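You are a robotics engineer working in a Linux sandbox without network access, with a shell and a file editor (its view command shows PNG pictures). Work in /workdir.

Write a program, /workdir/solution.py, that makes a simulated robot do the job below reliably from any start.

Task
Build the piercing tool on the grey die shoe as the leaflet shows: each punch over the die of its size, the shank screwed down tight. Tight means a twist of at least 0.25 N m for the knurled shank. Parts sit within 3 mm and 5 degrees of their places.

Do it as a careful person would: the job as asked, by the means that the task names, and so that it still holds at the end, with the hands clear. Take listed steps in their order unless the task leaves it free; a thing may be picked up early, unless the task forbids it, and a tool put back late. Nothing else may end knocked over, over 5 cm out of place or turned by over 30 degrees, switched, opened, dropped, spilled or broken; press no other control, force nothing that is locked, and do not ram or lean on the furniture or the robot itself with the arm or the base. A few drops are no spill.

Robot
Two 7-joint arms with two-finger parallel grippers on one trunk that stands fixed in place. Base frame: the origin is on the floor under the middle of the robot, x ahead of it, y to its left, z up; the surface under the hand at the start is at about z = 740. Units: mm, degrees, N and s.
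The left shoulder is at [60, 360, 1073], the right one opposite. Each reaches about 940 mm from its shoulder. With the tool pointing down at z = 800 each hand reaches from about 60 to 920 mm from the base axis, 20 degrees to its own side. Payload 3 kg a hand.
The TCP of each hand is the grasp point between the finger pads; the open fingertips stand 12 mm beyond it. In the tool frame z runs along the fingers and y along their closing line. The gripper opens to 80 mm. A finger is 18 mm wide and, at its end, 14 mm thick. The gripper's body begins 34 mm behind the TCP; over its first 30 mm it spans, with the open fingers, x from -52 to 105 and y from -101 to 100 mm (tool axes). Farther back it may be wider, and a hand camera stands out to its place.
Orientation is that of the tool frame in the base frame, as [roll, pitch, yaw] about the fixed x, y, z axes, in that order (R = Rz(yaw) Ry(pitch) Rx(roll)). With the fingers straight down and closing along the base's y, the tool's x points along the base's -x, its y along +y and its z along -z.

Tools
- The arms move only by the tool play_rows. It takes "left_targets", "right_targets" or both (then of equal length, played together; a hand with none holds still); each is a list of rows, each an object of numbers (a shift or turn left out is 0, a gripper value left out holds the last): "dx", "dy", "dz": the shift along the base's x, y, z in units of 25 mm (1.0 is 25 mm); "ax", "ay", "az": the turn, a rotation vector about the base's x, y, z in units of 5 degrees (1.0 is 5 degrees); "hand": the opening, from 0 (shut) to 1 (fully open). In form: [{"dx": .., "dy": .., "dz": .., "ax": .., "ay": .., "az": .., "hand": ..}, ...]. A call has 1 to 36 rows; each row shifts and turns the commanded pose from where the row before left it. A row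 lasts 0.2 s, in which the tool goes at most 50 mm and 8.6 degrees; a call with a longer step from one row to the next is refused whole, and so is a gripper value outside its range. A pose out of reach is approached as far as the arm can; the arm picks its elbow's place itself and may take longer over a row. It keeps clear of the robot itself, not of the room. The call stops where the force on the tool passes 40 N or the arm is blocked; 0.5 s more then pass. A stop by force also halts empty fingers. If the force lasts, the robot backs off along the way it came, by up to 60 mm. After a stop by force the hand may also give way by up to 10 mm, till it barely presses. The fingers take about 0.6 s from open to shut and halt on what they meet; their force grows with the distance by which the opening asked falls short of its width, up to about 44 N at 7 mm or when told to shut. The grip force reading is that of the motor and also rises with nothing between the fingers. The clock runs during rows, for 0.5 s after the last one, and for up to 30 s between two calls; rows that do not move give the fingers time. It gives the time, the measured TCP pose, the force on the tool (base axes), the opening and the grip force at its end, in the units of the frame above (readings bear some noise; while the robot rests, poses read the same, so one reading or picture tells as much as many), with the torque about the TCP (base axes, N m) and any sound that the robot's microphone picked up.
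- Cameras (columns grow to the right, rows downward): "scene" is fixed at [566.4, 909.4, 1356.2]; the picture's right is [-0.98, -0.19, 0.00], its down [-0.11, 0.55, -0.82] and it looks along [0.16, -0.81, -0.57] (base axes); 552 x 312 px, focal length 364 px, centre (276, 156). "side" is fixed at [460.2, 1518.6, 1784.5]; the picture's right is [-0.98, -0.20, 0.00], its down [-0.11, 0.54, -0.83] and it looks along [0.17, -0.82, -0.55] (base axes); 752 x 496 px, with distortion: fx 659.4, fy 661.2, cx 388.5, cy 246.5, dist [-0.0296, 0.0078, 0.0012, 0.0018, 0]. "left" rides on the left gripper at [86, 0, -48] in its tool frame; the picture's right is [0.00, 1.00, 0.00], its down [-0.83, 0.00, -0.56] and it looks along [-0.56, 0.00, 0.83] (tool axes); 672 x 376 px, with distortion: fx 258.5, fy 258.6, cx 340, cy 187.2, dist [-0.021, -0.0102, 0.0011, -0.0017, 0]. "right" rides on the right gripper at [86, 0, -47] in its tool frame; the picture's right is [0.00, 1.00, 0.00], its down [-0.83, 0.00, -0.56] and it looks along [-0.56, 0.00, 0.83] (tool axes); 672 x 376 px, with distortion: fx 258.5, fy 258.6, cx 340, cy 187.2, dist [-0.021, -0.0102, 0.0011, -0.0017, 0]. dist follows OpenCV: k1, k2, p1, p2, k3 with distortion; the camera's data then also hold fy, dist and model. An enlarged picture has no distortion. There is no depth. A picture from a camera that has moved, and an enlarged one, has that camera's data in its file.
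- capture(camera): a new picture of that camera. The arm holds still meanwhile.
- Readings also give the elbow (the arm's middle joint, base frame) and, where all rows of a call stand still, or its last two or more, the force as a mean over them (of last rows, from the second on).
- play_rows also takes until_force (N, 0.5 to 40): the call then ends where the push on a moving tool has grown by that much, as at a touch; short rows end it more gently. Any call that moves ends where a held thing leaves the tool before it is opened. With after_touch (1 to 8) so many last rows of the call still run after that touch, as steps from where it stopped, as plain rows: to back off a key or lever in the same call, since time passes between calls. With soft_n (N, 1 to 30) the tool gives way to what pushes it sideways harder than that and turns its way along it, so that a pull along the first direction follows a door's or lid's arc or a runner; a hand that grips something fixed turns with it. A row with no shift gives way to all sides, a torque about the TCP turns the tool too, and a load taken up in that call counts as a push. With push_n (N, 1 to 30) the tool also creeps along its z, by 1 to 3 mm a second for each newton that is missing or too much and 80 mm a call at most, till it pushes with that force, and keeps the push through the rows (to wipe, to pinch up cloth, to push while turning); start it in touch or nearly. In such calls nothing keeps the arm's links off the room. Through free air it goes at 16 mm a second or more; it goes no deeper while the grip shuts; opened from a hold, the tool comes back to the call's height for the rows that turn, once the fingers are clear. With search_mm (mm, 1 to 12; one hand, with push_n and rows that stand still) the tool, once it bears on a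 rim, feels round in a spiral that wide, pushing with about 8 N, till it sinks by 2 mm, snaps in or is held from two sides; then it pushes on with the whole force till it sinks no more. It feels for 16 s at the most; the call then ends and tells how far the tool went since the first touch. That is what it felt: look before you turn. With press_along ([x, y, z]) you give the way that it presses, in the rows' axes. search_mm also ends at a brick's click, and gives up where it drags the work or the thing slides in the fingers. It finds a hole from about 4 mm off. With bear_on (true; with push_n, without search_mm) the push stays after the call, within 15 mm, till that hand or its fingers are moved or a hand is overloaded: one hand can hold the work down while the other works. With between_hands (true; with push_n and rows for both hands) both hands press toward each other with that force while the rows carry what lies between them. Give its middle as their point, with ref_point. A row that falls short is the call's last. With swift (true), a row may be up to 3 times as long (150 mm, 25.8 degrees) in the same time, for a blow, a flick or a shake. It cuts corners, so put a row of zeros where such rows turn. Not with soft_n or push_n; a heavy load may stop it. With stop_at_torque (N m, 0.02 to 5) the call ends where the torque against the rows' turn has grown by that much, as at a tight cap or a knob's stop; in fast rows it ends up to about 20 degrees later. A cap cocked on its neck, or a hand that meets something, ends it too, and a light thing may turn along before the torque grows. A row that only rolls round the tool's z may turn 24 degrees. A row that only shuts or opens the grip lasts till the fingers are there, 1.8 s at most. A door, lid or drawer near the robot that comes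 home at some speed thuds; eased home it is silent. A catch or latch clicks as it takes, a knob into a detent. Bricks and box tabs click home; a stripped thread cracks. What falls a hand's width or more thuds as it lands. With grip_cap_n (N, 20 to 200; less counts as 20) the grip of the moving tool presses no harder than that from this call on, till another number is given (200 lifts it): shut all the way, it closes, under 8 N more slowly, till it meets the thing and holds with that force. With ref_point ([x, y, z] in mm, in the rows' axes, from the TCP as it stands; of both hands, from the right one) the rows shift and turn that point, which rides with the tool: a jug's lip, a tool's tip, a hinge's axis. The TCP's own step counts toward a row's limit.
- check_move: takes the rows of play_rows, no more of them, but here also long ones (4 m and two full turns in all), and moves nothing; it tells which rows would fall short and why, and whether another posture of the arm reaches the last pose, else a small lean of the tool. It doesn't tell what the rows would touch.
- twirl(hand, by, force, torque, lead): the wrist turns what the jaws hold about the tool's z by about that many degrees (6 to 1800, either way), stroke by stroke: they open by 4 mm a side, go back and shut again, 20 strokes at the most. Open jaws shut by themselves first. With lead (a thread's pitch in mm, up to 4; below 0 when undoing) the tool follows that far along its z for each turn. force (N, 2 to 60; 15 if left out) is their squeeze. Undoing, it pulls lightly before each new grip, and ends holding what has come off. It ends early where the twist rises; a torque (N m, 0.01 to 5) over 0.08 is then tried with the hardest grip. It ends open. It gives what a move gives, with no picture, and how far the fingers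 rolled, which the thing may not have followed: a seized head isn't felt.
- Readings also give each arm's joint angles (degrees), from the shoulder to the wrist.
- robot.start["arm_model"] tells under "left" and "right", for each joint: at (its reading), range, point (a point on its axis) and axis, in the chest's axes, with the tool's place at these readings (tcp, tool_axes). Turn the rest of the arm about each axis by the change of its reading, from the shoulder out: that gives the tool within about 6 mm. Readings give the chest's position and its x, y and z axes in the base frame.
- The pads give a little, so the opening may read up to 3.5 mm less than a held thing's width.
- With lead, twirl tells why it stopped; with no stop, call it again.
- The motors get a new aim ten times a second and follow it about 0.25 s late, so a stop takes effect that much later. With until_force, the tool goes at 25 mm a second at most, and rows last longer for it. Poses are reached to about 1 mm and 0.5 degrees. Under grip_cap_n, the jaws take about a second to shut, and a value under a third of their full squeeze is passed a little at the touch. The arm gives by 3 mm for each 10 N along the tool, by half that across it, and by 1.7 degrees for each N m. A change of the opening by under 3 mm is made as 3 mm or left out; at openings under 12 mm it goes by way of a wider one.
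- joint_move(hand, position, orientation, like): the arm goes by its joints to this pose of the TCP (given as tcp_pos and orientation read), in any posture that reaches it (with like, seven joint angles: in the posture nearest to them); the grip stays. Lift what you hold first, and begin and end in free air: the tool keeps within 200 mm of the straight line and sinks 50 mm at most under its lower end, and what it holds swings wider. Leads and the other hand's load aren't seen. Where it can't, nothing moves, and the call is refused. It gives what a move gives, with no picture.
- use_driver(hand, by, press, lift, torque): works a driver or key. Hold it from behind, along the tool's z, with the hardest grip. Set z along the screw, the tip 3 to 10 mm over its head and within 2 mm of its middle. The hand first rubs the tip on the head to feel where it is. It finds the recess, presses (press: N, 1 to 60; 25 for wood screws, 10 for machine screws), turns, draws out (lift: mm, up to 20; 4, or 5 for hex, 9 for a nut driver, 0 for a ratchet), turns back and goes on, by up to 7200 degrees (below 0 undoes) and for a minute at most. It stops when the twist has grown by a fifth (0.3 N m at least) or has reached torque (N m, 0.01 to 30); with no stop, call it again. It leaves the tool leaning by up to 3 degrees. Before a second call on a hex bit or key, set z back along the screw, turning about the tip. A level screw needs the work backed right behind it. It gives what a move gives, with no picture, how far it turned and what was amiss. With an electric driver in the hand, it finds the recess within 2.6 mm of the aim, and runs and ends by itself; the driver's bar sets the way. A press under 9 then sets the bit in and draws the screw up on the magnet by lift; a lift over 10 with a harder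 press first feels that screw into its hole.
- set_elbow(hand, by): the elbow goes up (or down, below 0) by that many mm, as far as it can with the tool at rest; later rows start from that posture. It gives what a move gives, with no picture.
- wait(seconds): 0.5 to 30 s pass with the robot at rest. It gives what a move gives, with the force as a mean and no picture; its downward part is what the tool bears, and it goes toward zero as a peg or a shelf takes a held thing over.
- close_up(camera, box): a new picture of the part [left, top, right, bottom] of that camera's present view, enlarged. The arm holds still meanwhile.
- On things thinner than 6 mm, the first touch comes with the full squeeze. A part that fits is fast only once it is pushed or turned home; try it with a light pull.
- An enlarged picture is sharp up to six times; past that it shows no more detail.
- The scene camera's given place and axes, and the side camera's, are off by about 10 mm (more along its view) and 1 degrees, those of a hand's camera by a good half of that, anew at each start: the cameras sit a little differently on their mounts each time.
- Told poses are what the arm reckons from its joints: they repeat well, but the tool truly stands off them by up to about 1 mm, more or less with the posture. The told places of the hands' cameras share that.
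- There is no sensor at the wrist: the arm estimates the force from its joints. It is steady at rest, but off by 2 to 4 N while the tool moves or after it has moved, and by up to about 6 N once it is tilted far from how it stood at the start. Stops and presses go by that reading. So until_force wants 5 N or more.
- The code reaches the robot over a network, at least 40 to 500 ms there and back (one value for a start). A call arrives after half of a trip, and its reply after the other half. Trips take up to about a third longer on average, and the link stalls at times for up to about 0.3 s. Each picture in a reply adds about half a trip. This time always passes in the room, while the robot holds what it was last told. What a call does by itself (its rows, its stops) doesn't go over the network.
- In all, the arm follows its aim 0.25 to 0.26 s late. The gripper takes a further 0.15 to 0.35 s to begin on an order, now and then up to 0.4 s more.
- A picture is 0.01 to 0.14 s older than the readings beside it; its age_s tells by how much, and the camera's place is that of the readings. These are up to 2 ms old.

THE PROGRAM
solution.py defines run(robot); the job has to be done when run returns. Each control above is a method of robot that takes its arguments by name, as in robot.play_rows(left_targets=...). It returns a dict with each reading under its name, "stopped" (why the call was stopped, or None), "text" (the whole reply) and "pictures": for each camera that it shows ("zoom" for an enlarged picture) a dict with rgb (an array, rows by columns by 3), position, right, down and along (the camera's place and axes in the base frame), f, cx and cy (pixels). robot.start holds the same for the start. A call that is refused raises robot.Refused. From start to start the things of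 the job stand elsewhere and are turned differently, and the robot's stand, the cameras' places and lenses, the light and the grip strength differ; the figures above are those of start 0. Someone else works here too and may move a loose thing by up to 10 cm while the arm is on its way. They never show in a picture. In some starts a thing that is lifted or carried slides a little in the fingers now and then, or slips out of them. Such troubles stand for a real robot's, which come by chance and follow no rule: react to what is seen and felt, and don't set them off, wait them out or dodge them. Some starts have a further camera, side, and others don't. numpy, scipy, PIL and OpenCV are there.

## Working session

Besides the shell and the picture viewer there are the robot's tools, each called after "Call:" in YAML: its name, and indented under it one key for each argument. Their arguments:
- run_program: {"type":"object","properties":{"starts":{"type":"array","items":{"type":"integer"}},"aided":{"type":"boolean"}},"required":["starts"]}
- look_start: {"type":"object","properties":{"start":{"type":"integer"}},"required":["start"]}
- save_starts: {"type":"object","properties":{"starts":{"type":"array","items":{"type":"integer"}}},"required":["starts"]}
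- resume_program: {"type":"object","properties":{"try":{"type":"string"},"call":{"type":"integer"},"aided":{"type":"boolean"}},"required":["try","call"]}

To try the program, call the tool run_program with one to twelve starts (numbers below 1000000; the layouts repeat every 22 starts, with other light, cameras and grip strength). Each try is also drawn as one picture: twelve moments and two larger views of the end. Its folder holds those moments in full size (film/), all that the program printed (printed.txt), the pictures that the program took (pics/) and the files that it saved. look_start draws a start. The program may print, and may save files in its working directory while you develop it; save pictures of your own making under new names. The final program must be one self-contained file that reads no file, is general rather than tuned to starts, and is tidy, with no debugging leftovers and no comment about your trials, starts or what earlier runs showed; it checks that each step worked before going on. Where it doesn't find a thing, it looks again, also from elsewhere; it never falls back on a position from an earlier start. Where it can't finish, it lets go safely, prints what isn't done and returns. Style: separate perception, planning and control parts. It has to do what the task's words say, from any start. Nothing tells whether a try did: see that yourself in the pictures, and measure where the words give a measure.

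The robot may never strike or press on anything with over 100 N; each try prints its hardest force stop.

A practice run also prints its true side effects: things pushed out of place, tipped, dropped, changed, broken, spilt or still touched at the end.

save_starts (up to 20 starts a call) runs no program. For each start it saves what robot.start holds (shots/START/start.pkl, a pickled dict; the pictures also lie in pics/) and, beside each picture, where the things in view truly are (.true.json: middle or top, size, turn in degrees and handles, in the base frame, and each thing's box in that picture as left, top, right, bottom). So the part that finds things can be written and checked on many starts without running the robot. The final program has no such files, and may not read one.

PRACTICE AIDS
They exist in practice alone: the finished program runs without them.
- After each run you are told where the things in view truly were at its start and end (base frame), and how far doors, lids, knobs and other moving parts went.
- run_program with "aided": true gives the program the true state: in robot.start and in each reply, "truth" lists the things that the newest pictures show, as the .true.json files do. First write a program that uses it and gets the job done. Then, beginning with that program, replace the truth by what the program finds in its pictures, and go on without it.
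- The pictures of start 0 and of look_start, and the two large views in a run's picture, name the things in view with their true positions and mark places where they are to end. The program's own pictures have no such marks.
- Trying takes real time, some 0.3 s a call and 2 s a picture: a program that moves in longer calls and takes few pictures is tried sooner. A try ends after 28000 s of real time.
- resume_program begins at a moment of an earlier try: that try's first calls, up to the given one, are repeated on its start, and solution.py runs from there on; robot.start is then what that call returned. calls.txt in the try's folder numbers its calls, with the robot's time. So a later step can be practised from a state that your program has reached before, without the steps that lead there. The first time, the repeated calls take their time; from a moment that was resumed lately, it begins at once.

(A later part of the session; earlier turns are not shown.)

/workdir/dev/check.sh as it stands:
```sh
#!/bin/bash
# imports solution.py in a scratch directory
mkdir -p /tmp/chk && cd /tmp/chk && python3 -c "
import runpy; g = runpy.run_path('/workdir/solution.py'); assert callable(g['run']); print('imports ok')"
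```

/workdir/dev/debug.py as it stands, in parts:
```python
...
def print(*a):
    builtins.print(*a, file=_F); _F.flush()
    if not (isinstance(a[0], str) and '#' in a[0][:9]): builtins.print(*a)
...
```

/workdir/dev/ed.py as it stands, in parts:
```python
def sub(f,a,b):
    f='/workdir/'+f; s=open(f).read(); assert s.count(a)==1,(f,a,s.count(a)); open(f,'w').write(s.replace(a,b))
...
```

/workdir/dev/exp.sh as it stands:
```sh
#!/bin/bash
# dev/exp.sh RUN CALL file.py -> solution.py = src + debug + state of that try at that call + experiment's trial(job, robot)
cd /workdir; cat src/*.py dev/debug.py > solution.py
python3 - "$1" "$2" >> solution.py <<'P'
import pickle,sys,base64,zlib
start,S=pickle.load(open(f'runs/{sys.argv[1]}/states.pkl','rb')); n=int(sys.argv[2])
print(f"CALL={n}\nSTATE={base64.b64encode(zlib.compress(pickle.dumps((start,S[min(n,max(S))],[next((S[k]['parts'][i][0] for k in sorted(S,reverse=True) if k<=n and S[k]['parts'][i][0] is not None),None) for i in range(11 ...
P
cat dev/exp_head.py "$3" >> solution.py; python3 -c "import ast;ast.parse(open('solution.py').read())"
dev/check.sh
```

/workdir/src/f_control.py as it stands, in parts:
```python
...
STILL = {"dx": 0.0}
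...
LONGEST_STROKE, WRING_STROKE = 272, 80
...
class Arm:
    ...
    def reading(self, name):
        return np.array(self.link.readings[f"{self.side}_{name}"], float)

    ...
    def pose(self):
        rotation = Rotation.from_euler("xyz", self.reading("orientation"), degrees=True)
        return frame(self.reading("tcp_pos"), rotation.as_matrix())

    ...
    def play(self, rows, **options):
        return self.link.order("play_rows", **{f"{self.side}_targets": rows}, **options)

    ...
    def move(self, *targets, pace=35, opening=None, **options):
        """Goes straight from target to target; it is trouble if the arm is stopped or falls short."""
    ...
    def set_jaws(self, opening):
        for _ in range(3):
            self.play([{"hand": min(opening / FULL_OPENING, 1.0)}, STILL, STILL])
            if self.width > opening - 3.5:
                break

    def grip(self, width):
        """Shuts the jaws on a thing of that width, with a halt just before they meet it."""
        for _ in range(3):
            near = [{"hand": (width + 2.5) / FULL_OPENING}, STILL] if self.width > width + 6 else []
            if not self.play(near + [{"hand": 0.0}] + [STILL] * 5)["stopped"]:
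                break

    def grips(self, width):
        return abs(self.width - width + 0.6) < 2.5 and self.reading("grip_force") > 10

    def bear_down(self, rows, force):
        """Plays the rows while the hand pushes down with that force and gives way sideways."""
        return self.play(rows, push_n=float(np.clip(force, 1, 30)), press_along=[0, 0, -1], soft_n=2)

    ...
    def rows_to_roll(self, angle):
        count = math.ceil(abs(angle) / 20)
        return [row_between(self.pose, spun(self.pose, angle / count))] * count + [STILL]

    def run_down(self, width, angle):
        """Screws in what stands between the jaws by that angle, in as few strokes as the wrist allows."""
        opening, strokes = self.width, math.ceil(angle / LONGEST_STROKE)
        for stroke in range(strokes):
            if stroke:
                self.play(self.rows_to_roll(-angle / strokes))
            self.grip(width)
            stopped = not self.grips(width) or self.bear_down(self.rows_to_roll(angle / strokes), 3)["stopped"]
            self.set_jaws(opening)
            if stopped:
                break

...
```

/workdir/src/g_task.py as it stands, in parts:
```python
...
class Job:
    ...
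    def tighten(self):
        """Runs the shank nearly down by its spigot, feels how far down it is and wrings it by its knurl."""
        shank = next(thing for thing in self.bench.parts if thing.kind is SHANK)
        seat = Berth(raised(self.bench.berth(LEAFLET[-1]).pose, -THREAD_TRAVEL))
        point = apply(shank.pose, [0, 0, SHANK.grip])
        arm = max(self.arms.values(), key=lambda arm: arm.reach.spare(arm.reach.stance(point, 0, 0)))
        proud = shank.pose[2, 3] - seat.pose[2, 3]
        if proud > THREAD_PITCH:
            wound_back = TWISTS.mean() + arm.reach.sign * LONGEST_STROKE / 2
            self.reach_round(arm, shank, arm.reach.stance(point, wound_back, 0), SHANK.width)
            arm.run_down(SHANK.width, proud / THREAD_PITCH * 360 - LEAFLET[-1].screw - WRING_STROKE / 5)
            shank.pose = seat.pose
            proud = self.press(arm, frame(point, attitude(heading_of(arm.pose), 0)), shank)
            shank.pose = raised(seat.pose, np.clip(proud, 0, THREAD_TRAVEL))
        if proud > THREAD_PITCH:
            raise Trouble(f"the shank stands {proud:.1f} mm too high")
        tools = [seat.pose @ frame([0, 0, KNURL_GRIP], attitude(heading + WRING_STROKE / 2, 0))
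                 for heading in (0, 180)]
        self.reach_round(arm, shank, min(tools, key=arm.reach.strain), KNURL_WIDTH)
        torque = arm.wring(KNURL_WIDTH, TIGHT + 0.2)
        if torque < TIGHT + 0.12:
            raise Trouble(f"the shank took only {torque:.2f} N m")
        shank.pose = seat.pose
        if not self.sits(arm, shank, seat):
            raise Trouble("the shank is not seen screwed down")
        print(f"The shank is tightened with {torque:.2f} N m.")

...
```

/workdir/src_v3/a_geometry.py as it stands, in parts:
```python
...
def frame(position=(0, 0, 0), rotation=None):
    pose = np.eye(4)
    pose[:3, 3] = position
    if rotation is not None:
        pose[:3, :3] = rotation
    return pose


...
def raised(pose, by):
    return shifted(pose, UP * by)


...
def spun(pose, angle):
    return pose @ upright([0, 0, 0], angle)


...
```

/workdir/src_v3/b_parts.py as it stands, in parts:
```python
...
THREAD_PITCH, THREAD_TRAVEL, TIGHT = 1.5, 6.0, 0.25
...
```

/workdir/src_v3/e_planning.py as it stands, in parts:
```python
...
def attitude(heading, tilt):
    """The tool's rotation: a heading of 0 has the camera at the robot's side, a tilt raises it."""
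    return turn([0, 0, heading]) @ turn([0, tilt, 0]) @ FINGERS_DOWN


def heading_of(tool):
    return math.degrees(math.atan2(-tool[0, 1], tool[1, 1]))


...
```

```bash
cd /workdir && cut -c1-150 runs/$(ls runs | tail -1)/log.txt | grep -v settle
```

```text
 646.3 #374   travel l [790.7 131.7 900.1] h69 t0.1 r-0.1 F[1.  0.5 0.1] w38.7 [23 51 -9 66  8 63 82]
 646.3 #375   fit shank 0.51 n273 [789.16 130.32 826.92] d[-1.22 -0.29 -0.07] y-90.2 l0.2 err[ 0.23  0.33 -0.08] tilt0
 659.8 #385   grip l [789.2 129.8 871. ] h68 t-0.4 r-0.0 F[-1.3 -0.5  1.1] w24.3 33.0 M [ 0.23 -0.12  0.13]
 672.1 #389   grip l [790.5 132.5 868.5] h68 t0.3 r-0.0 F[ 0.4 -0.4  0.5] w24.6 33.1 M [0.02 0.14 0.11]
 684.0 #393   grip l [789.4 131.8 866.1] h68 t-0.0 r-0.2 F[ 0.3 -0.8 -1.1] w24.6 32.2 M [-0.04  0.12  0.1 ]
 695.7 #397   grip l [789.5 131.5 863.7] h68 t0.0 r-0.3 F[0.1 0.  0.2] w24.6 33.3 M [0.03 0.15 0.01]
 707.6 #401   grip l [789.3 131.8 862.3] h68 t-0.1 r-0.6 F[ 0.6 -0.5  0.5] w25.0 33.1 M [-0.08  0.13  0.11]
 713.2 #403   run_down (25, np.float64(1344.0)) l [789.2 131.6 860.3] h158 t1.1 r-0.7 F[-0.8  0.5  0.2] w38.7 [  -2.7   58.1   31.9   67.4  -31.3   61
 720.5 #407   push 10 l [790.8 130.4 885.8] h159 t0.1 r-0.2 F[0.6 1.3 9.8] w0.0
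 722.5 #408   push 1 l [790.2 130.5 885.5] h158 t-0.1 r-0.3 F[0.7 0.3 0.4] w0.0
 722.5 #408   proud 0.8
 727.9 #409   travel l [790.4 130.7 896.3] h-50 t-0.2 r-0.2 F[-0.2 -0.2  0.8] w61.8 [ 12  52   9  66  -8  63 -29]
 727.9 #410   fit shank 0.52 n272 [789.78 131.86 821.75] d[-0.6   1.25 -0.05] y-90.2 l0.1 err[-0.24  1.82  0.75] tilt0
 741.8 #420   grip l [789.3 131.8 847.2] h-50 t0.2 r0.1 F[-0.1 -1.1 -0.1] w47.4 33.5 M [ 0.03 -0.01  0.1 ]
 748.3 #425      M [-0.13, -0.07, 0.22] [-0.23, 0.13, -0.17] 108.4 165.8
 751.5 #427      M [0.01, -0.35, 0.32] [-0.23, 0.14, -0.18] 101.9 165.8
 753.2 #428      M [0.16, -0.09, 0.37] [-0.23, 0.13, -0.17] 99.6 165.8
 754.8 #429      M [-0.12, -0.38, 0.37] [-0.25, 0.14, -0.18] 97.8 165.8
 756.4 #430      M [0.16, -0.2, 0.47] [-0.22, 0.12, -0.17] 95.9 165.8
 758.0 #431      M [0.16, 0.0, 0.5] [-0.26, 0.14, -0.17] 93.7 165.8
 759.7 #432      M [0.29, -0.04, 0.59] [-0.23, 0.14, -0.17] 91.8 165.8
 761.3 #433      M [-0.07, 0.01, 0.48] [-0.24, 0.13, -0.16] 89.8 165.8
 762.9 #434      M [0.05, -0.09, 0.62] [-0.23, 0.15, -0.16] 87.8 165.8
 765.9 #435   wring 0.38 l [789.7 131.8 847.4] h-93 t0.0 r0.3 F[ 0.3 -0.3 -0.1] w61.4
 769.1 #438   fit shank 0.55 n275 [790.84 131.72 821.56] d[0.47 1.11 0.56] y-90.2 l0.1 err[0.79 1.69 0.56] tilt0
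The shank is tightened with 0.38 N m.
     [('top plate', [790.0, 130.0, 820.0], -92.0, 0), ('small punch', [791.0, 145.0, 804.0], -66.0, 0), ('large punch', [789.0, 115.0, 804.0], -75.0, 
```

```bash
cd /workdir && cat > /tmp/e.py <<'EOF'
exec(open('/workdir/dev/ed.py').read())
G='src/g_task.py'; C='src/f_control.py'
sub(C,'''        opening, strokes = self.width, math.ceil(angle / LONGEST_STROKE)
        for stroke in range(strokes):
            if stroke:
                self.play(self.rows_to_roll(-angle / strokes))
            self.grip(width)
            stopped = not self.grips(width) or self.bear_down(self.rows_to_roll(angle / strokes), 3)["stopped"]
''','''        start, opening, count = self.pose, self.width, math.ceil(angle / LONGEST_STROKE)
        stroke = angle / count
        for turned in np.arange(count) * stroke:
            if turned:
                self.move(spun(raised(start, -turned / 360 * THREAD_PITCH), stroke))
                self.play(self.rows_to_roll(-stroke))
            self.grip(width)
            stopped = not self.grips(width) or self.bear_down(self.rows_to_roll(stroke), 3)["stopped"]
''')
sub(G,'TIGHT + 0.2)','2 * TIGHT)')
sub(G,'TIGHT + 0.12:','1.5 * TIGHT:')
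EOF
python3 /tmp/e.py; dev/build.sh d; cp -r src src_v4
```

```text
2124 solution.py
imports ok
```

Call:
run_program:
  starts: [55,57,58,59,60,61,62,63,78,100]

```text
start 55: the program ran to its end; ended at 818 s after 432 calls; force stops 0; side effects: none; picture: runs/045_start55/film.png
truly, at the start (base frame, mm): stripper plate middle [632.0, 351.0, 747.0], turned -91.0 degrees; top plate middle [750.0, 369.0, 748.0], turned -110.0 degrees; guide pillar middle [820.0, -60.0, 790.0], turned -90.0 degrees; small die button middle [707.0, 56.0, 748.0], turned -70.0 degrees; blue die spring middle [853.0, 318.0, 756.0], turned -69.0 degrees; small punch middle [820.0, -160.0, 777.0], turned -90.0 degrees; guide pillar middle [820.0, -110.0, 790.0], turned -90.0 degrees; large die button middle [598.0, -2.0, 748.0], turned -104.0 degrees; blue die spring middle [862.0, 389.0, 756.0], turned -109.0 degrees; large punch middle [820.0, -210.0, 777.0], turned -90.0 degrees; knurled shank middle [700.0, -180.0, 772.0], turned -90.0 degrees
truly, at the end (base frame, mm): stripper plate middle [790.0, 130.0, 773.0], turned -91.0 degrees; top plate middle [790.0, 130.0, 820.0], turned -92.0 degrees; guide pillar middle [791.0, 180.0, 792.0], turned -72.0 degrees; small die button middle [790.0, 144.0, 758.0], turned -65.0 degrees; blue die spring middle [789.0, 79.0, 796.0], turned -117.0 degrees; small punch middle [791.0, 145.0, 804.0], turned -66.0 degrees; guide pillar middle [789.0, 80.0, 792.0], turned -78.0 degrees; large die button middle [790.0, 115.0, 758.0], turned -90.0 degrees; blue die spring middle [791.0, 180.0, 796.0], turned -122.0 degrees; large punch middle [789.0, 115.0, 804.0], turned -75.0 degrees; knurled shank middle [790.0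, 130.0, 847.0], turned -22.0 degrees
The shank is tightened with 0.38 N m.
The piercing tool is built and its shank is tight.

start 57: the program ran to its end; ended at 809 s after 427 calls; force stops 0; side effects: none; picture: runs/045_start57/film.png
truly, at the start (base frame, mm): stripper plate middle [624.0, 299.0, 747.0], turned -110.0 degrees; top plate middle [785.0, 361.0, 748.0], turned -96.0 degrees; guide pillar middle [820.0, -60.0, 790.0], turned -90.0 degrees; small die button middle [648.0, -4.0, 748.0], turned -118.0 degrees; blue die spring middle [852.0, 229.0, 756.0], turned -72.0 degrees; small punch middle [820.0, -160.0, 777.0], turned -90.0 degrees; guide pillar middle [820.0, -110.0, 790.0], turned -90.0 degrees; large die button middle [738.0, 26.0, 748.0], turned -72.0 degrees; blue die spring middle [853.0, 412.0, 756.0], turned -59.0 degrees; large punch middle [820.0, -210.0, 777.0], turned -90.0 degrees; knurled shank middle [700.0, -180.0, 772.0], turned -90.0 degrees
truly, at the end (base frame, mm): stripper plate middle [790.0, 130.0, 773.0], turned -91.0 degrees; top plate middle [790.0, 130.0, 820.0], turned -92.0 degrees; guide pillar middle [791.0, 180.0, 792.0], turned -71.0 degrees; small die button middle [790.0, 145.0, 758.0], turned -104.0 degrees; blue die spring middle [791.0, 180.0, 796.0], turned -84.0 degrees; small punch middle [791.0, 145.0, 804.0], turned -63.0 degrees; guide pillar middle [789.0, 80.0, 792.0], turned -78.0 degrees; large die button middle [790.0, 115.0, 758.0], turned -104.0 degrees; blue die spring middle [789.0, 80.0, 796.0], turned -84.0 degrees; large punch middle [789.0, 115.0, 804.0], turned -75.0 degrees; knurled shank middle [790.0, 130.0, 847.0], turned -13.0 degrees
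The shank is tightened with 0.43 N m.
The piercing tool is built and its shank is tight.

start 58: the program ran to its end; ended at 874 s after 437 calls; force stops 0; side effects: none; picture: runs/045_start58/film.png
truly, at the start (base frame, mm): stripper plate middle [646.0, 267.0, 747.0], turned -62.0 degrees; top plate middle [753.0, 298.0, 748.0], turned -101.0 degrees; guide pillar middle [820.0, -60.0, 790.0], turned -90.0 degrees; small die button middle [613.0, 5.0, 748.0], turned -91.0 degrees; blue die spring middle [856.0, 345.0, 756.0], turned -80.0 degrees; small punch middle [820.0, -160.0, 777.0], turned -90.0 degrees; guide pillar middle [820.0, -110.0, 790.0], turned -90.0 degrees; large die button middle [745.0, -30.0, 748.0], turned -76.0 degrees; blue die spring middle [769.0, 432.0, 756.0], turned -115.0 degrees; large punch middle [820.0, -210.0, 777.0], turned -90.0 degrees; knurled shank middle [700.0, -180.0, 772.0], turned -90.0 degrees
truly, at the end (base frame, mm): stripper plate middle [790.0, 130.0, 773.0], turned -91.0 degrees; top plate middle [790.0, 130.0, 820.0], turned -92.0 degrees; guide pillar middle [791.0, 180.0, 792.0], turned -74.0 degrees; small die button middle [790.0, 145.0, 758.0], turned -78.0 degrees; blue die spring middle [791.0, 180.0, 796.0], turned -99.0 degrees; small punch middle [790.0, 145.0, 804.0], turned -62.0 degrees; guide pillar middle [789.0, 80.0, 792.0], turned -77.0 degrees; large die button middle [790.0, 115.0, 758.0], turned -99.0 degrees; blue die spring middle [789.0, 80.0, 796.0], turned -141.0 degrees; large punch middle [789.0, 115.0, 804.0], turned -77.0 degrees; knurled shank middle [790.0, 130.0, 847.0], turned -19.0 degrees
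Trying again to fit the large die button: the large die button is not where it was.
The shank is tightened with 0.47 N m.
The piercing tool is built and its shank is tight.

start 59: the program ran to its end; ended at 766 s after 437 calls; force stops 0; side effects: none; picture: runs/045_start59/film.png
truly, at the start (base frame, mm): stripper plate middle [633.0, 329.0, 747.0], turned -121.0 degrees; top plate middle [778.0, 377.0, 748.0], turned -68.0 degrees; guide pillar middle [820.0, -60.0, 790.0], turned -90.0 degrees; small die button middle [695.0, 64.0, 748.0], turned -107.0 degrees; blue die spring middle [788.0, 267.0, 756.0], turned -119.0 degrees; small punch middle [820.0, -160.0, 777.0], turned -90.0 degrees; guide pillar middle [820.0, -110.0, 790.0], turned -90.0 degrees; large die button middle [611.0, 33.0, 748.0], turned -65.0 degrees; blue die spring middle [862.0, 372.0, 756.0], turned -103.0 degrees; large punch middle [820.0, -210.0, 777.0], turned -90.0 degrees; knurled shank middle [700.0, -180.0, 772.0], turned -90.0 degrees
truly, at the end (base frame, mm): stripper plate middle [790.0, 130.0, 773.0], turned -91.0 degrees; top plate middle [790.0, 130.0, 820.0], turned -91.0 degrees; guide pillar middle [791.0, 180.0, 792.0], turned -69.0 degrees; small die button middle [790.0, 145.0, 758.0], turned -102.0 degrees; blue die spring middle [789.0, 80.0, 796.0], turned -73.0 degrees; small punch middle [790.0, 145.0, 804.0], turned -66.0 degrees; guide pillar middle [789.0, 80.0, 792.0], turned -78.0 degrees; large die button middle [790.0, 115.0, 758.0], turned -54.0 degrees; blue die spring middle [791.0, 180.0, 796.0], turned -108.0 degrees; large punch middle [789.0, 115.0, 804.0], turned -78.0 degrees; knurled shank middle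 [790.0, 130.0, 847.0], turned -29.0 degrees; leaflet middle [1001.0, 260.0, 873.0], turned -89.0 degrees
Trying again to fit the stripper plate: the stripper plate is not where it was.
The shank is tightened with 0.53 N m.
The piercing tool is built and its shank is tight.

start 60: the program ran to its end; ended at 933 s after 514 calls; force stops 0; side effects: none; picture: runs/045_start60/film.png
truly, at the start (base frame, mm): stripper plate middle [629.0, 318.0, 747.0], turned -65.0 degrees; top plate middle [754.0, 403.0, 748.0], turned -103.0 degrees; guide pillar middle [820.0, -60.0, 790.0], turned -90.0 degrees; small die button middle [780.0, -44.0, 748.0], turned -112.0 degrees; blue die spring middle [821.0, 280.0, 756.0], turned -104.0 degrees; small punch middle [820.0, -160.0, 777.0], turned -90.0 degrees; guide pillar middle [820.0, -110.0, 790.0], turned -90.0 degrees; large die button middle [723.0, -17.0, 748.0], turned -120.0 degrees; blue die spring middle [832.0, 439.0, 756.0], turned -99.0 degrees; large punch middle [820.0, -210.0, 777.0], turned -90.0 degrees; knurled shank middle [700.0, -180.0, 772.0], turned -90.0 degrees
truly, at the end (base frame, mm): stripper plate middle [790.0, 130.0, 773.0], turned -91.0 degrees; top plate middle [790.0, 130.0, 820.0], turned -92.0 degrees; guide pillar middle [791.0, 180.0, 792.0], turned -73.0 degrees; small die button middle [790.0, 145.0, 758.0], turned -87.0 degrees; blue die spring middle [791.0, 180.0, 796.0], turned -131.0 degrees; small punch middle [791.0, 145.0, 804.0], turned -64.0 degrees; guide pillar middle [789.0, 80.0, 792.0], turned -75.0 degrees; large die button middle [790.0, 115.0, 758.0], turned -110.0 degrees; blue die spring middle [789.0, 80.0, 796.0], turned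 -157.0 degrees; large punch middle [789.0, 115.0, 804.0], turned -75.0 degrees; knurled shank middle [790.0, 130.0, 847.0], turned -30.0 degrees
Trying again to fit the small die button: the left arm was stopped: stopped in row 4 (left hand): the held thing left the tool; the commanded pose is now the measured one.
Trying again to fit the die spring: the left arm was stopped: stopped in row 9 (left hand): the held thing left the tool; the commanded pose is now the measured one.
The shank is tightened with 0.47 N m.
The piercing tool is built and its shank is tight.

start 61: the program ran to its end; ended at 941 s after 488 calls; force stops 0; side effects: none; picture: runs/045_start61/film.png
truly, at the start (base frame, mm): stripper plate middle [644.0, 282.0, 747.0], turned -86.0 degrees; top plate middle [725.0, 292.0, 748.0], turned -91.0 degrees; guide pillar middle [820.0, -60.0, 790.0], turned -90.0 degrees; small die button middle [703.0, 36.0, 748.0], turned -62.0 degrees; blue die spring middle [789.0, 327.0, 756.0], turned -72.0 degrees; small punch middle [820.0, -160.0, 777.0], turned -90.0 degrees; guide pillar middle [820.0, -110.0, 790.0], turned -90.0 degrees; large die button middle [749.0, 25.0, 748.0], turned -56.0 degrees; blue die spring middle [815.0, 449.0, 756.0], turned -117.0 degrees; large punch middle [820.0, -210.0, 777.0], turned -90.0 degrees; knurled shank middle [700.0, -180.0, 772.0], turned -90.0 degrees
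truly, at the end (base frame, mm): stripper plate middle [790.0, 130.0, 773.0], turned -91.0 degrees; top plate middle [790.0, 130.0, 820.0], turned -92.0 degrees; guide pillar middle [791.0, 180.0, 792.0], turned -72.0 degrees; small die button middle [790.0, 145.0, 758.0], turned -54.0 degrees; blue die spring middle [789.0, 79.0, 796.0], turned -89.0 degrees; small punch middle [791.0, 145.0, 804.0], turned -68.0 degrees; guide pillar middle [789.0, 80.0, 792.0], turned -78.0 degrees; large die button middle [790.0, 115.0, 758.0], turned 33.0 degrees; blue die spring middle [791.0, 180.0, 796.0], turned -68.0 degrees; large punch middle [789.0, 115.0, 804.0], turned -76.0 degrees; knurled shank middle [790.0, 130.0, 847.0], turned -25.0 degrees
Trying again to fit the stripper plate: the left arm was stopped: stopped in row 3 (left hand): the held thing left the tool; the commanded pose is now the measured one.
Trying again to fit the die spring: the left arm was stopped: stopped in row 9 (left hand): the held thing left the tool; the commanded pose is now the measured one.
Trying again to fit the shank: the left arm was stopped: stopped in row 5 (left hand): the held thing left the tool; the commanded pose is now the measured one.
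The shank is tightened with 0.51 N m.
The piercing tool is built and its shank is tight.

start 62: the program ran to its end; ended at 852 s after 423 calls; force stops 0; side effects: none; picture: runs/045_start62/film.png
truly, at the start (base frame, mm): stripper plate middle [617.0, 267.0, 747.0], turned -80.0 degrees; top plate middle [729.0, 308.0, 748.0], turned -57.0 degrees; guide pillar middle [820.0, -60.0, 790.0], turned -90.0 degrees; small die button middle [604.0, 86.0, 748.0], turned -128.0 degrees; blue die spring middle [842.0, 348.0, 756.0], turned -120.0 degrees; small punch middle [820.0, -160.0, 777.0], turned -90.0 degrees; guide pillar middle [820.0, -110.0, 790.0], turned -90.0 degrees; large die button middle [578.0, -64.0, 748.0], turned -86.0 degrees; blue die spring middle [863.0, 418.0, 756.0], turned -110.0 degrees; large punch middle [820.0, -210.0, 777.0], turned -90.0 degrees; knurled shank middle [700.0, -180.0, 772.0], turned -90.0 degrees
truly, at the end (base frame, mm): stripper plate middle [790.0, 130.0, 773.0], turned -91.0 degrees; top plate middle [790.0, 130.0, 820.0], turned -92.0 degrees; guide pillar middle [791.0, 180.0, 792.0], turned -73.0 degrees; small die button middle [790.0, 145.0, 758.0], turned -120.0 degrees; blue die spring middle [789.0, 80.0, 796.0], turned -160.0 degrees; small punch middle [791.0, 145.0, 804.0], turned -59.0 degrees; guide pillar middle [789.0, 80.0, 792.0], turned -80.0 degrees; large die button middle [790.0, 115.0, 758.0], turned -65.0 degrees; blue die spring middle [791.0, 180.0, 796.0], turned -125.0 degrees; large punch middle [789.0, 115.0, 804.0], turned -85.0 degrees; knurled shank middle [790.0, 130.0, 847.0], turned -23.0 degrees
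The shank is tightened with 0.47 N m.
The piercing tool is built and its shank is tight.

start 63: the program ran to its end; ended at 824 s after 415 calls; force stops 0; side effects: none; picture: runs/045_start63/film.png
truly, at the start (base frame, mm): stripper plate middle [652.0, 419.0, 747.0], turned -77.0 degrees; top plate middle [734.0, 298.0, 748.0], turned -89.0 degrees; guide pillar middle [820.0, -60.0, 790.0], turned -90.0 degrees; small die button middle [710.0, -36.0, 748.0], turned -85.0 degrees; blue die spring middle [827.0, 226.0, 756.0], turned -117.0 degrees; small punch middle [820.0, -160.0, 777.0], turned -90.0 degrees; guide pillar middle [820.0, -110.0, 790.0], turned -90.0 degrees; large die button middle [640.0, -83.0, 748.0], turned -84.0 degrees; blue die spring middle [814.0, 301.0, 756.0], turned -76.0 degrees; large punch middle [820.0, -210.0, 777.0], turned -90.0 degrees; knurled shank middle [700.0, -180.0, 772.0], turned -90.0 degrees
truly, at the end (base frame, mm): stripper plate middle [790.0, 129.0, 773.0], turned -91.0 degrees; top plate middle [790.0, 130.0, 820.0], turned -92.0 degrees; guide pillar middle [791.0, 180.0, 792.0], turned -72.0 degrees; small die button middle [790.0, 145.0, 758.0], turned -73.0 degrees; blue die spring middle [791.0, 180.0, 796.0], turned -169.0 degrees; small punch middle [791.0, 145.0, 804.0], turned -57.0 degrees; guide pillar middle [789.0, 80.0, 792.0], turned -75.0 degrees; large die button middle [790.0, 115.0, 758.0], turned -66.0 degrees; blue die spring middle [789.0, 80.0, 796.0], turned -63.0 degrees; large punch middle [789.0, 115.0, 804.0], turned -82.0 degrees; knurled shank middle [790.0, 130.0, 847.0], turned -10.0 degrees
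Aiming again: the guide pillar is stuck on its way in.
The shank is tightened with 0.40 N m.
The piercing tool is built and its shank is tight.

start 78: the program ran to its end; ended at 761 s after 414 calls; force stops 0; side effects: none; picture: runs/045_start78/film.png
truly, at the start (base frame, mm): stripper plate middle [648.0, 278.0, 747.0], turned -79.0 degrees; top plate middle [754.0, 203.0, 748.0], turned -77.0 degrees; guide pillar middle [820.0, -160.0, 790.0], turned -90.0 degrees; small die button middle [635.0, -11.0, 748.0], turned -123.0 degrees; blue die spring middle [843.0, 183.0, 756.0], turned -64.0 degrees; small punch middle [820.0, -260.0, 777.0], turned -90.0 degrees; guide pillar middle [820.0, -210.0, 790.0], turned -90.0 degrees; large die button middle [644.0, -57.0, 748.0], turned -110.0 degrees; blue die spring middle [921.0, 219.0, 756.0], turned -70.0 degrees; large punch middle [820.0, -310.0, 777.0], turned -90.0 degrees; knurled shank middle [700.0, -280.0, 772.0], turned -90.0 degrees
truly, at the end (base frame, mm): stripper plate middle [790.0, 29.0, 773.0], turned -91.0 degrees; top plate middle [790.0, 29.0, 820.0], turned -92.0 degrees; guide pillar middle [789.0, -21.0, 792.0], turned -75.0 degrees; small die button middle [790.0, 45.0, 758.0], turned -120.0 degrees; blue die spring middle [789.0, -21.0, 796.0], turned -103.0 degrees; small punch middle [791.0, 45.0, 804.0], turned -59.0 degrees; guide pillar middle [791.0, 79.0, 792.0], turned -70.0 degrees; large die button middle [790.0, 15.0, 758.0], turned -102.0 degrees; blue die spring middle [791.0, 79.0, 796.0], turned -80.0 degrees; large punch middle [789.0, 15.0, 804.0], turned -55.0 degrees; knurled shank middle [790.0, 29.0, 847.0], turned -73.0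 degrees
The shank is tightened with 0.56 N m.
The piercing tool is built and its shank is tight.

start 100: the program ran to its end; ended at 725 s after 423 calls; force stops 0; side effects: none; picture: runs/045_start100/film.png
truly, at the start (base frame, mm): stripper plate middle [648.0, 278.0, 747.0], turned -79.0 degrees; top plate middle [754.0, 203.0, 748.0], turned -77.0 degrees; guide pillar middle [820.0, -160.0, 790.0], turned -90.0 degrees; small die button middle [635.0, -11.0, 748.0], turned -123.0 degrees; blue die spring middle [843.0, 183.0, 756.0], turned -64.0 degrees; small punch middle [820.0, -260.0, 777.0], turned -90.0 degrees; guide pillar middle [820.0, -210.0, 790.0], turned -90.0 degrees; large die button middle [644.0, -57.0, 748.0], turned -110.0 degrees; blue die spring middle [921.0, 219.0, 756.0], turned -70.0 degrees; large punch middle [820.0, -310.0, 777.0], turned -90.0 degrees; knurled shank middle [700.0, -280.0, 772.0], turned -90.0 degrees
truly, at the end (base frame, mm): stripper plate middle [790.0, 30.0, 773.0], turned -91.0 degrees; top plate middle [790.0, 30.0, 820.0], turned -92.0 degrees; guide pillar middle [789.0, -20.0, 792.0], turned -76.0 degrees; small die button middle [790.0, 45.0, 758.0], turned -121.0 degrees; blue die spring middle [789.0, -20.0, 796.0], turned -102.0 degrees; small punch middle [791.0, 45.0, 804.0], turned -59.0 degrees; guide pillar middle [791.0, 80.0, 792.0], turned -72.0 degrees; large die button middle [790.0, 15.0, 758.0], turned -102.0 degrees; blue die spring middle [791.0, 80.0, 796.0], turned -82.0 degrees; large punch middle [789.0, 15.0, 804.0], turned -45.0 degrees; knurled shank middle [790.0, 30.0, 847.0], turned -76.0 degrees
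The shank is tightened with 0.55 N m.
The piercing tool is built and its shank is tight.
```

```bash
cd /workdir; for s in 57 63 58 55 59 60; do echo "== $s"; grep -E ' screw|held shank' runs/045_start$s/log.txt | cut -c1-120;  awk '/ run_down/{f=1} f' runs/045_start$s/log.txt | grep -E ' grip l|wring|proud' | cut -c1-130; grep -E '      M ' runs/045_start$s/log.txt | sed -E 's/.*(#[0-9]+).* M \[[^,]*,[^,]*, ([^]]*)\] \[[^]]*\] ([-0-9.]*).*/\1 \3:\2/' | tr '\n' ' '; echo; done
```

```text
== 57
 649.4 #350   held shank 0.50 n194 [790.24 132.33 840.28] d[0.53 0.7  0.54] y89.9 l0.7
 661.0 #357   screw l [788.8 130.7 870.2] h150 t15.2 r-0.2 F[0.5 0.7 3.7] w24.5
 760.6 #400   proud 0.0
 780.3 #411   grip l [789.6 130.3 846.8] h-50 t0.2 r0.2 F[ 0.3  1.1 -0.7] w47.3 37.3 M [ 0.15  0.01 -0.12]
 801.1 #423   wring 0.43 l [790.  130.3 846.7] h-78 t0.2 r0.2 F[ 1.7  2.  -0.1] w61.3
#414 118.0:0.2 #415 116.4:0.16 #416 114.5:0.1 #417 112.3:0.13 #418 110.4:0.22 #419 108.6:0.28 #420 106.6:0.38 #421 104.7:0.35 #422 102.8:0.42 
== 63
 663.0 #341   held shank 0.47 n196 [790.7  130.48 840.14] d[0.61 0.47 0.32] y90.0 l0.9
 674.9 #348   screw l [788. 129. 871.] h151 t17.3 r-0.5 F[0.  0.8 3.1] w24.5
 779.2 #391   proud 0.7
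 798.2 #401   grip l [789.  129.8 847.2] h-50 t0.0 r0.1 F[-1.   1.8 -1.1] w47.4 36.0 M [-0.23 -0.21 -0.04]
 816.1 #411   wring 0.40 l [789.5 130.  847.2] h-77 t-0.1 r0.4 F[-1.6  0.3 -1. ] w61.4
#405 113.2:0.24 #406 111.5:0.25 #407 109.4:0.22 #408 107.5:0.36 #409 105.7:0.41 #410 103.7:0.53 
== 58
 705.0 #357   held shank 0.50 n196 [790.86 129.8  839.81] d[0.29 0.41 0.21] y90.2 l0.3
 717.0 #364   screw l [791.7 130.5 870.9] h150 t14.6 r0.3 F[-0.1 -2.1  5.5] w24.5
 822.4 #410   proud 0.4
 842.0 #420   grip l [790.8 129.9 847.4] h-50 t0.3 r-0.3 F[ 0.5 -0.1  4.9] w47.3 44.0 M [0.08 0.07 0.02]
 865.3 #433   wring 0.47 l [790.5 129.5 846.5] h-86 t0.3 r-0.2 F[1. 1. 2.] w61.4
#425 108.5:0.22 #426 106.6:0.3 #427 104.6:0.35 #428 102.8:0.38 #429 100.6:0.41 #430 99.0:0.44 #431 97.0:0.5 #432 95.1:0.55 
== 55
 655.8 #356   held shank 0.49 n200 [790.72 130.56 840.28] d[0.76 0.69 0.53] y90.4 l0.5
 667.4 #363   screw l [788.6 129.2 871.2] h149 t16.7 r0.4 F[ 0.2 -0.1  3.3] w24.6
 760.3 #401   proud 0.9
 777.6 #410   grip l [788.9 129.5 846.7] h-50 t0.0 r0.0 F[ 1.3  1.6 -0.9] w47.5 25.1 M [-0.4   0.05  0.29]
 808.4 #428   wring 0.38 l [788.6 129.8 846.6] h-132 t0.1 r0.2 F[-0.5  1.5 -0.3] w61.4
#421 78.8:0.35 
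== 59
 601.5 #351   held shank 0.48 n198 [789.94 131.83 840.44] d[0.47 0.61 0.35] y89.9 l0.4
 609.7 #356   screw l [790.4 129.9 869.6] h150 t15.9 r0.1 F[ 0.2 -0.6  3. ] w25.0
 703.1 #401   proud 0.5
 715.2 #406   grip l [790.  130.1 847.4] h-50 t-0.1 r-0.0 F[-0.5  1.5  1.1] w47.4 31.5 M [-0.15  0.01  0.02]
 757.8 #433   wring 0.53 l [790.  130.4 847.3] h-111 t-0.2 r0.1 F[0.6 1.  0.3] w61.8
#410 113.5:0.35 #411 111.3:0.26 #412 109.4:0.23 #413 107.6:0.23 #414 105.6:0.24 #415 103.7:0.29 #416 101.9:0.42 #417 100.0:0.43 #418 97.8:0.5 #419 95.9:0.52 #420 94.1:0.43 #421 91.9:0.3 #422 89.9:0.37 #423 87.9:0.3 #424 85.8:0.5 #425 83.7:0.42 #426 81.8:0.48 #427 79.7:0.44 #428 77.6:0.26 #429 75.6:0.38 #430 74.1:0.55 #431 72.2:0.45 #432 70.2:0.59 
== 60
 745.8 #421   held shank 0.49 n198 [789.83 130.26 839.85] d[0.45 0.53 0.13] y89.8 l0.2
 755.7 #427   screw l [790.  129.6 870.3] h150 t16.3 r-0.2 F[ 1.7 -0.5  4.3] w24.6
 856.3 #472   proud 0.5
 870.3 #478   grip l [789.2 130.3 846.9] h-51 t0.1 r-0.0 F[-0.1 -0.3 -1. ] w47.6 23.6 M [-0.13  0.01  0.05]
 924.1 #510   wring 0.47 l [789.3 130.1 847.1] h-133 t-0.1 r0.3 F[-0.8 -0.4 -0.5] w61.9
#484 103.4:0.23 #485 101.5:0.19 #487 94.4:0.29 #488 92.3:0.25 #489 90.3:0.26 #490 88.2:0.26 #491 86.3:0.29 #492 84.3:0.31 #493 82.1:0.33 #494 80.3:0.48 #495 78.7:0.49 #496 76.7:0.45 #497 74.6:0.47 #498 72.7:0.53 #499 70.6:0.39 #500 68.5:0.36 #501 66.3:0.4 #502 64.6:0.41 #503 62.4:0.5 #504 60.6:0.44 #505 58.2:0.37 #506 56.2:0.31 #507 54.0:0.43 #508 52.3:0.19 
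```

```bash
cd /workdir && cat > /tmp/x.py <<'EOF'
def trial(job, spy):
    arm = job.arms['left']
    def state():
        t = spy.capture(camera='left')['truth']
        return [(x['name'][-5:], x['centre'][2], x['yaw']) for x in t if any(n in x['name'] for n in ('shank', 'top pl'))]
    print(arm.reading('moment')[2], state())
    for k in range(6):
        ms = []
        for i in range(6):
            r = arm.play([{"az": -0.2}] * 2 + [STILL] * 3); ms.append(float(arm.reading('moment')[2]))
        print(ms, round(heading_of(arm.pose)), state(), r['stopped'], [l for l in r['text'].split('\n') if 'sound' in l or 'heard' in l])
    ms = []
    for i in range(5): arm.play([STILL] * 2); ms.append(float(arm.reading('moment')[2]))
    arm.set_jaws(61)
    for i in range(5): arm.play([STILL] * 2); ms.append(float(arm.reading('moment')[2]))
    print(ms)
    arm.move(frame(arm.pose[:3, 3], attitude(-48, 0))); arm.play([{"az": -0.2}] * 2 + [STILL] * 3); ms = []
    for i in range(36):
        r = arm.play([{"az": -0.2}] * 2 + [STILL] * 3); ms.append(float(arm.reading('moment')[2]))
    print('free', ms)
EOF
dev/exp.sh 045_start58 420 /tmp/x.py
```

```text
imports ok
```

Call:
resume_program:
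  try: "045_start58"
  call: 420
  aided: true

```text
start 58: the program ran to its end; ended at 994 s after 93 calls; force stops 0; side effects: none; picture: runs/046_start58/film.png
truly, at the start (base frame, mm): stripper plate middle [646.0, 267.0, 747.0], turned -62.0 degrees; top plate middle [753.0, 298.0, 748.0], turned -101.0 degrees; guide pillar middle [820.0, -60.0, 790.0], turned -90.0 degrees; small die button middle [613.0, 5.0, 748.0], turned -91.0 degrees; blue die spring middle [856.0, 345.0, 756.0], turned -80.0 degrees; small punch middle [820.0, -160.0, 777.0], turned -90.0 degrees; guide pillar middle [820.0, -110.0, 790.0], turned -90.0 degrees; large die button middle [745.0, -30.0, 748.0], turned -76.0 degrees; blue die spring middle [769.0, 432.0, 756.0], turned -115.0 degrees; large punch middle [820.0, -210.0, 777.0], turned -90.0 degrees; knurled shank middle [700.0, -180.0, 772.0], turned -90.0 degrees
truly, at the end (base frame, mm): stripper plate middle [790.0, 130.0, 773.0], turned -91.0 degrees; top plate middle [790.0, 130.0, 820.0], turned -92.0 degrees; guide pillar middle [791.0, 180.0, 792.0], turned -76.0 degrees; small die button middle [790.0, 145.0, 758.0], turned -78.0 degrees; blue die spring middle [791.0, 180.0, 796.0], turned -99.0 degrees; small punch middle [791.0, 145.0, 804.0], turned -63.0 degrees; guide pillar middle [789.0, 80.0, 792.0], turned -77.0 degrees; large die button middle [790.0, 115.0, 758.0], turned -99.0 degrees; blue die spring middle [789.0, 80.0, 796.0], turned -141.0 degrees; large punch middle [789.0, 115.0, 804.0], turned -80.0 degrees; knurled shank middle [790.0, 130.0, 847.0], turned -40.0 degrees; leaflet middle [1025.0, 180.0, 873.0], turned -101.0 degrees
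0.01 [('plate', 820.0, -91.0), ('shank', 847.0, 15.0)]
[0.04, 0.06, 0.03, 0.06, 0.1, 0.11] -62 [('plate', 820.0, -92.0), ('shank', 847.0, 3.0)] None []
[0.14, 0.18, 0.17, 0.2, 0.27, 0.35] -73 [('plate', 820.0, -93.0), ('shank', 847.0, -9.0)] None []
[0.35, 0.41, 0.45, 0.51, 0.54, 0.55] -85 [('plate', 820.0, -93.0), ('shank', 847.0, -20.0)] None []
[0.55, 0.59, 0.64, 0.57, 0.56, 0.57] -97 [('plate', 820.0, -93.0), ('shank', 847.0, -29.0)] None []
[0.57, 0.57, 0.55, 0.53, 0.32, 0.37] -109 [('plate', 820.0, -93.0), ('shank', 847.0, -33.0)] None []
[0.45, 0.58, 0.66, 0.74, 0.8, 0.77] -121 [('plate', 820.0, -93.0), ('shank', 847.0, -40.0)] None []
[0.53, 0.48, 0.43, 0.41, 0.39, 0.02, 0.02, 0.04, 0.02, 0.02]
free [-0.06, -0.03, 0.02, 0.01, 0.01, 0.03, 0.02, -0.03, 0.03, 0.11, 0.09, -0.01, 0.02, 0.02, 0.01, -0.02, 0.03, 0.02, -0.04, 0.03, -0.02, -0.07, -0.03, -0.02, -0.1, -0.06, -0.01, -0.04, -0.04, -0.07, -0.09, -0.09, -0.12, -0.2, -0.11, -0.12]
```

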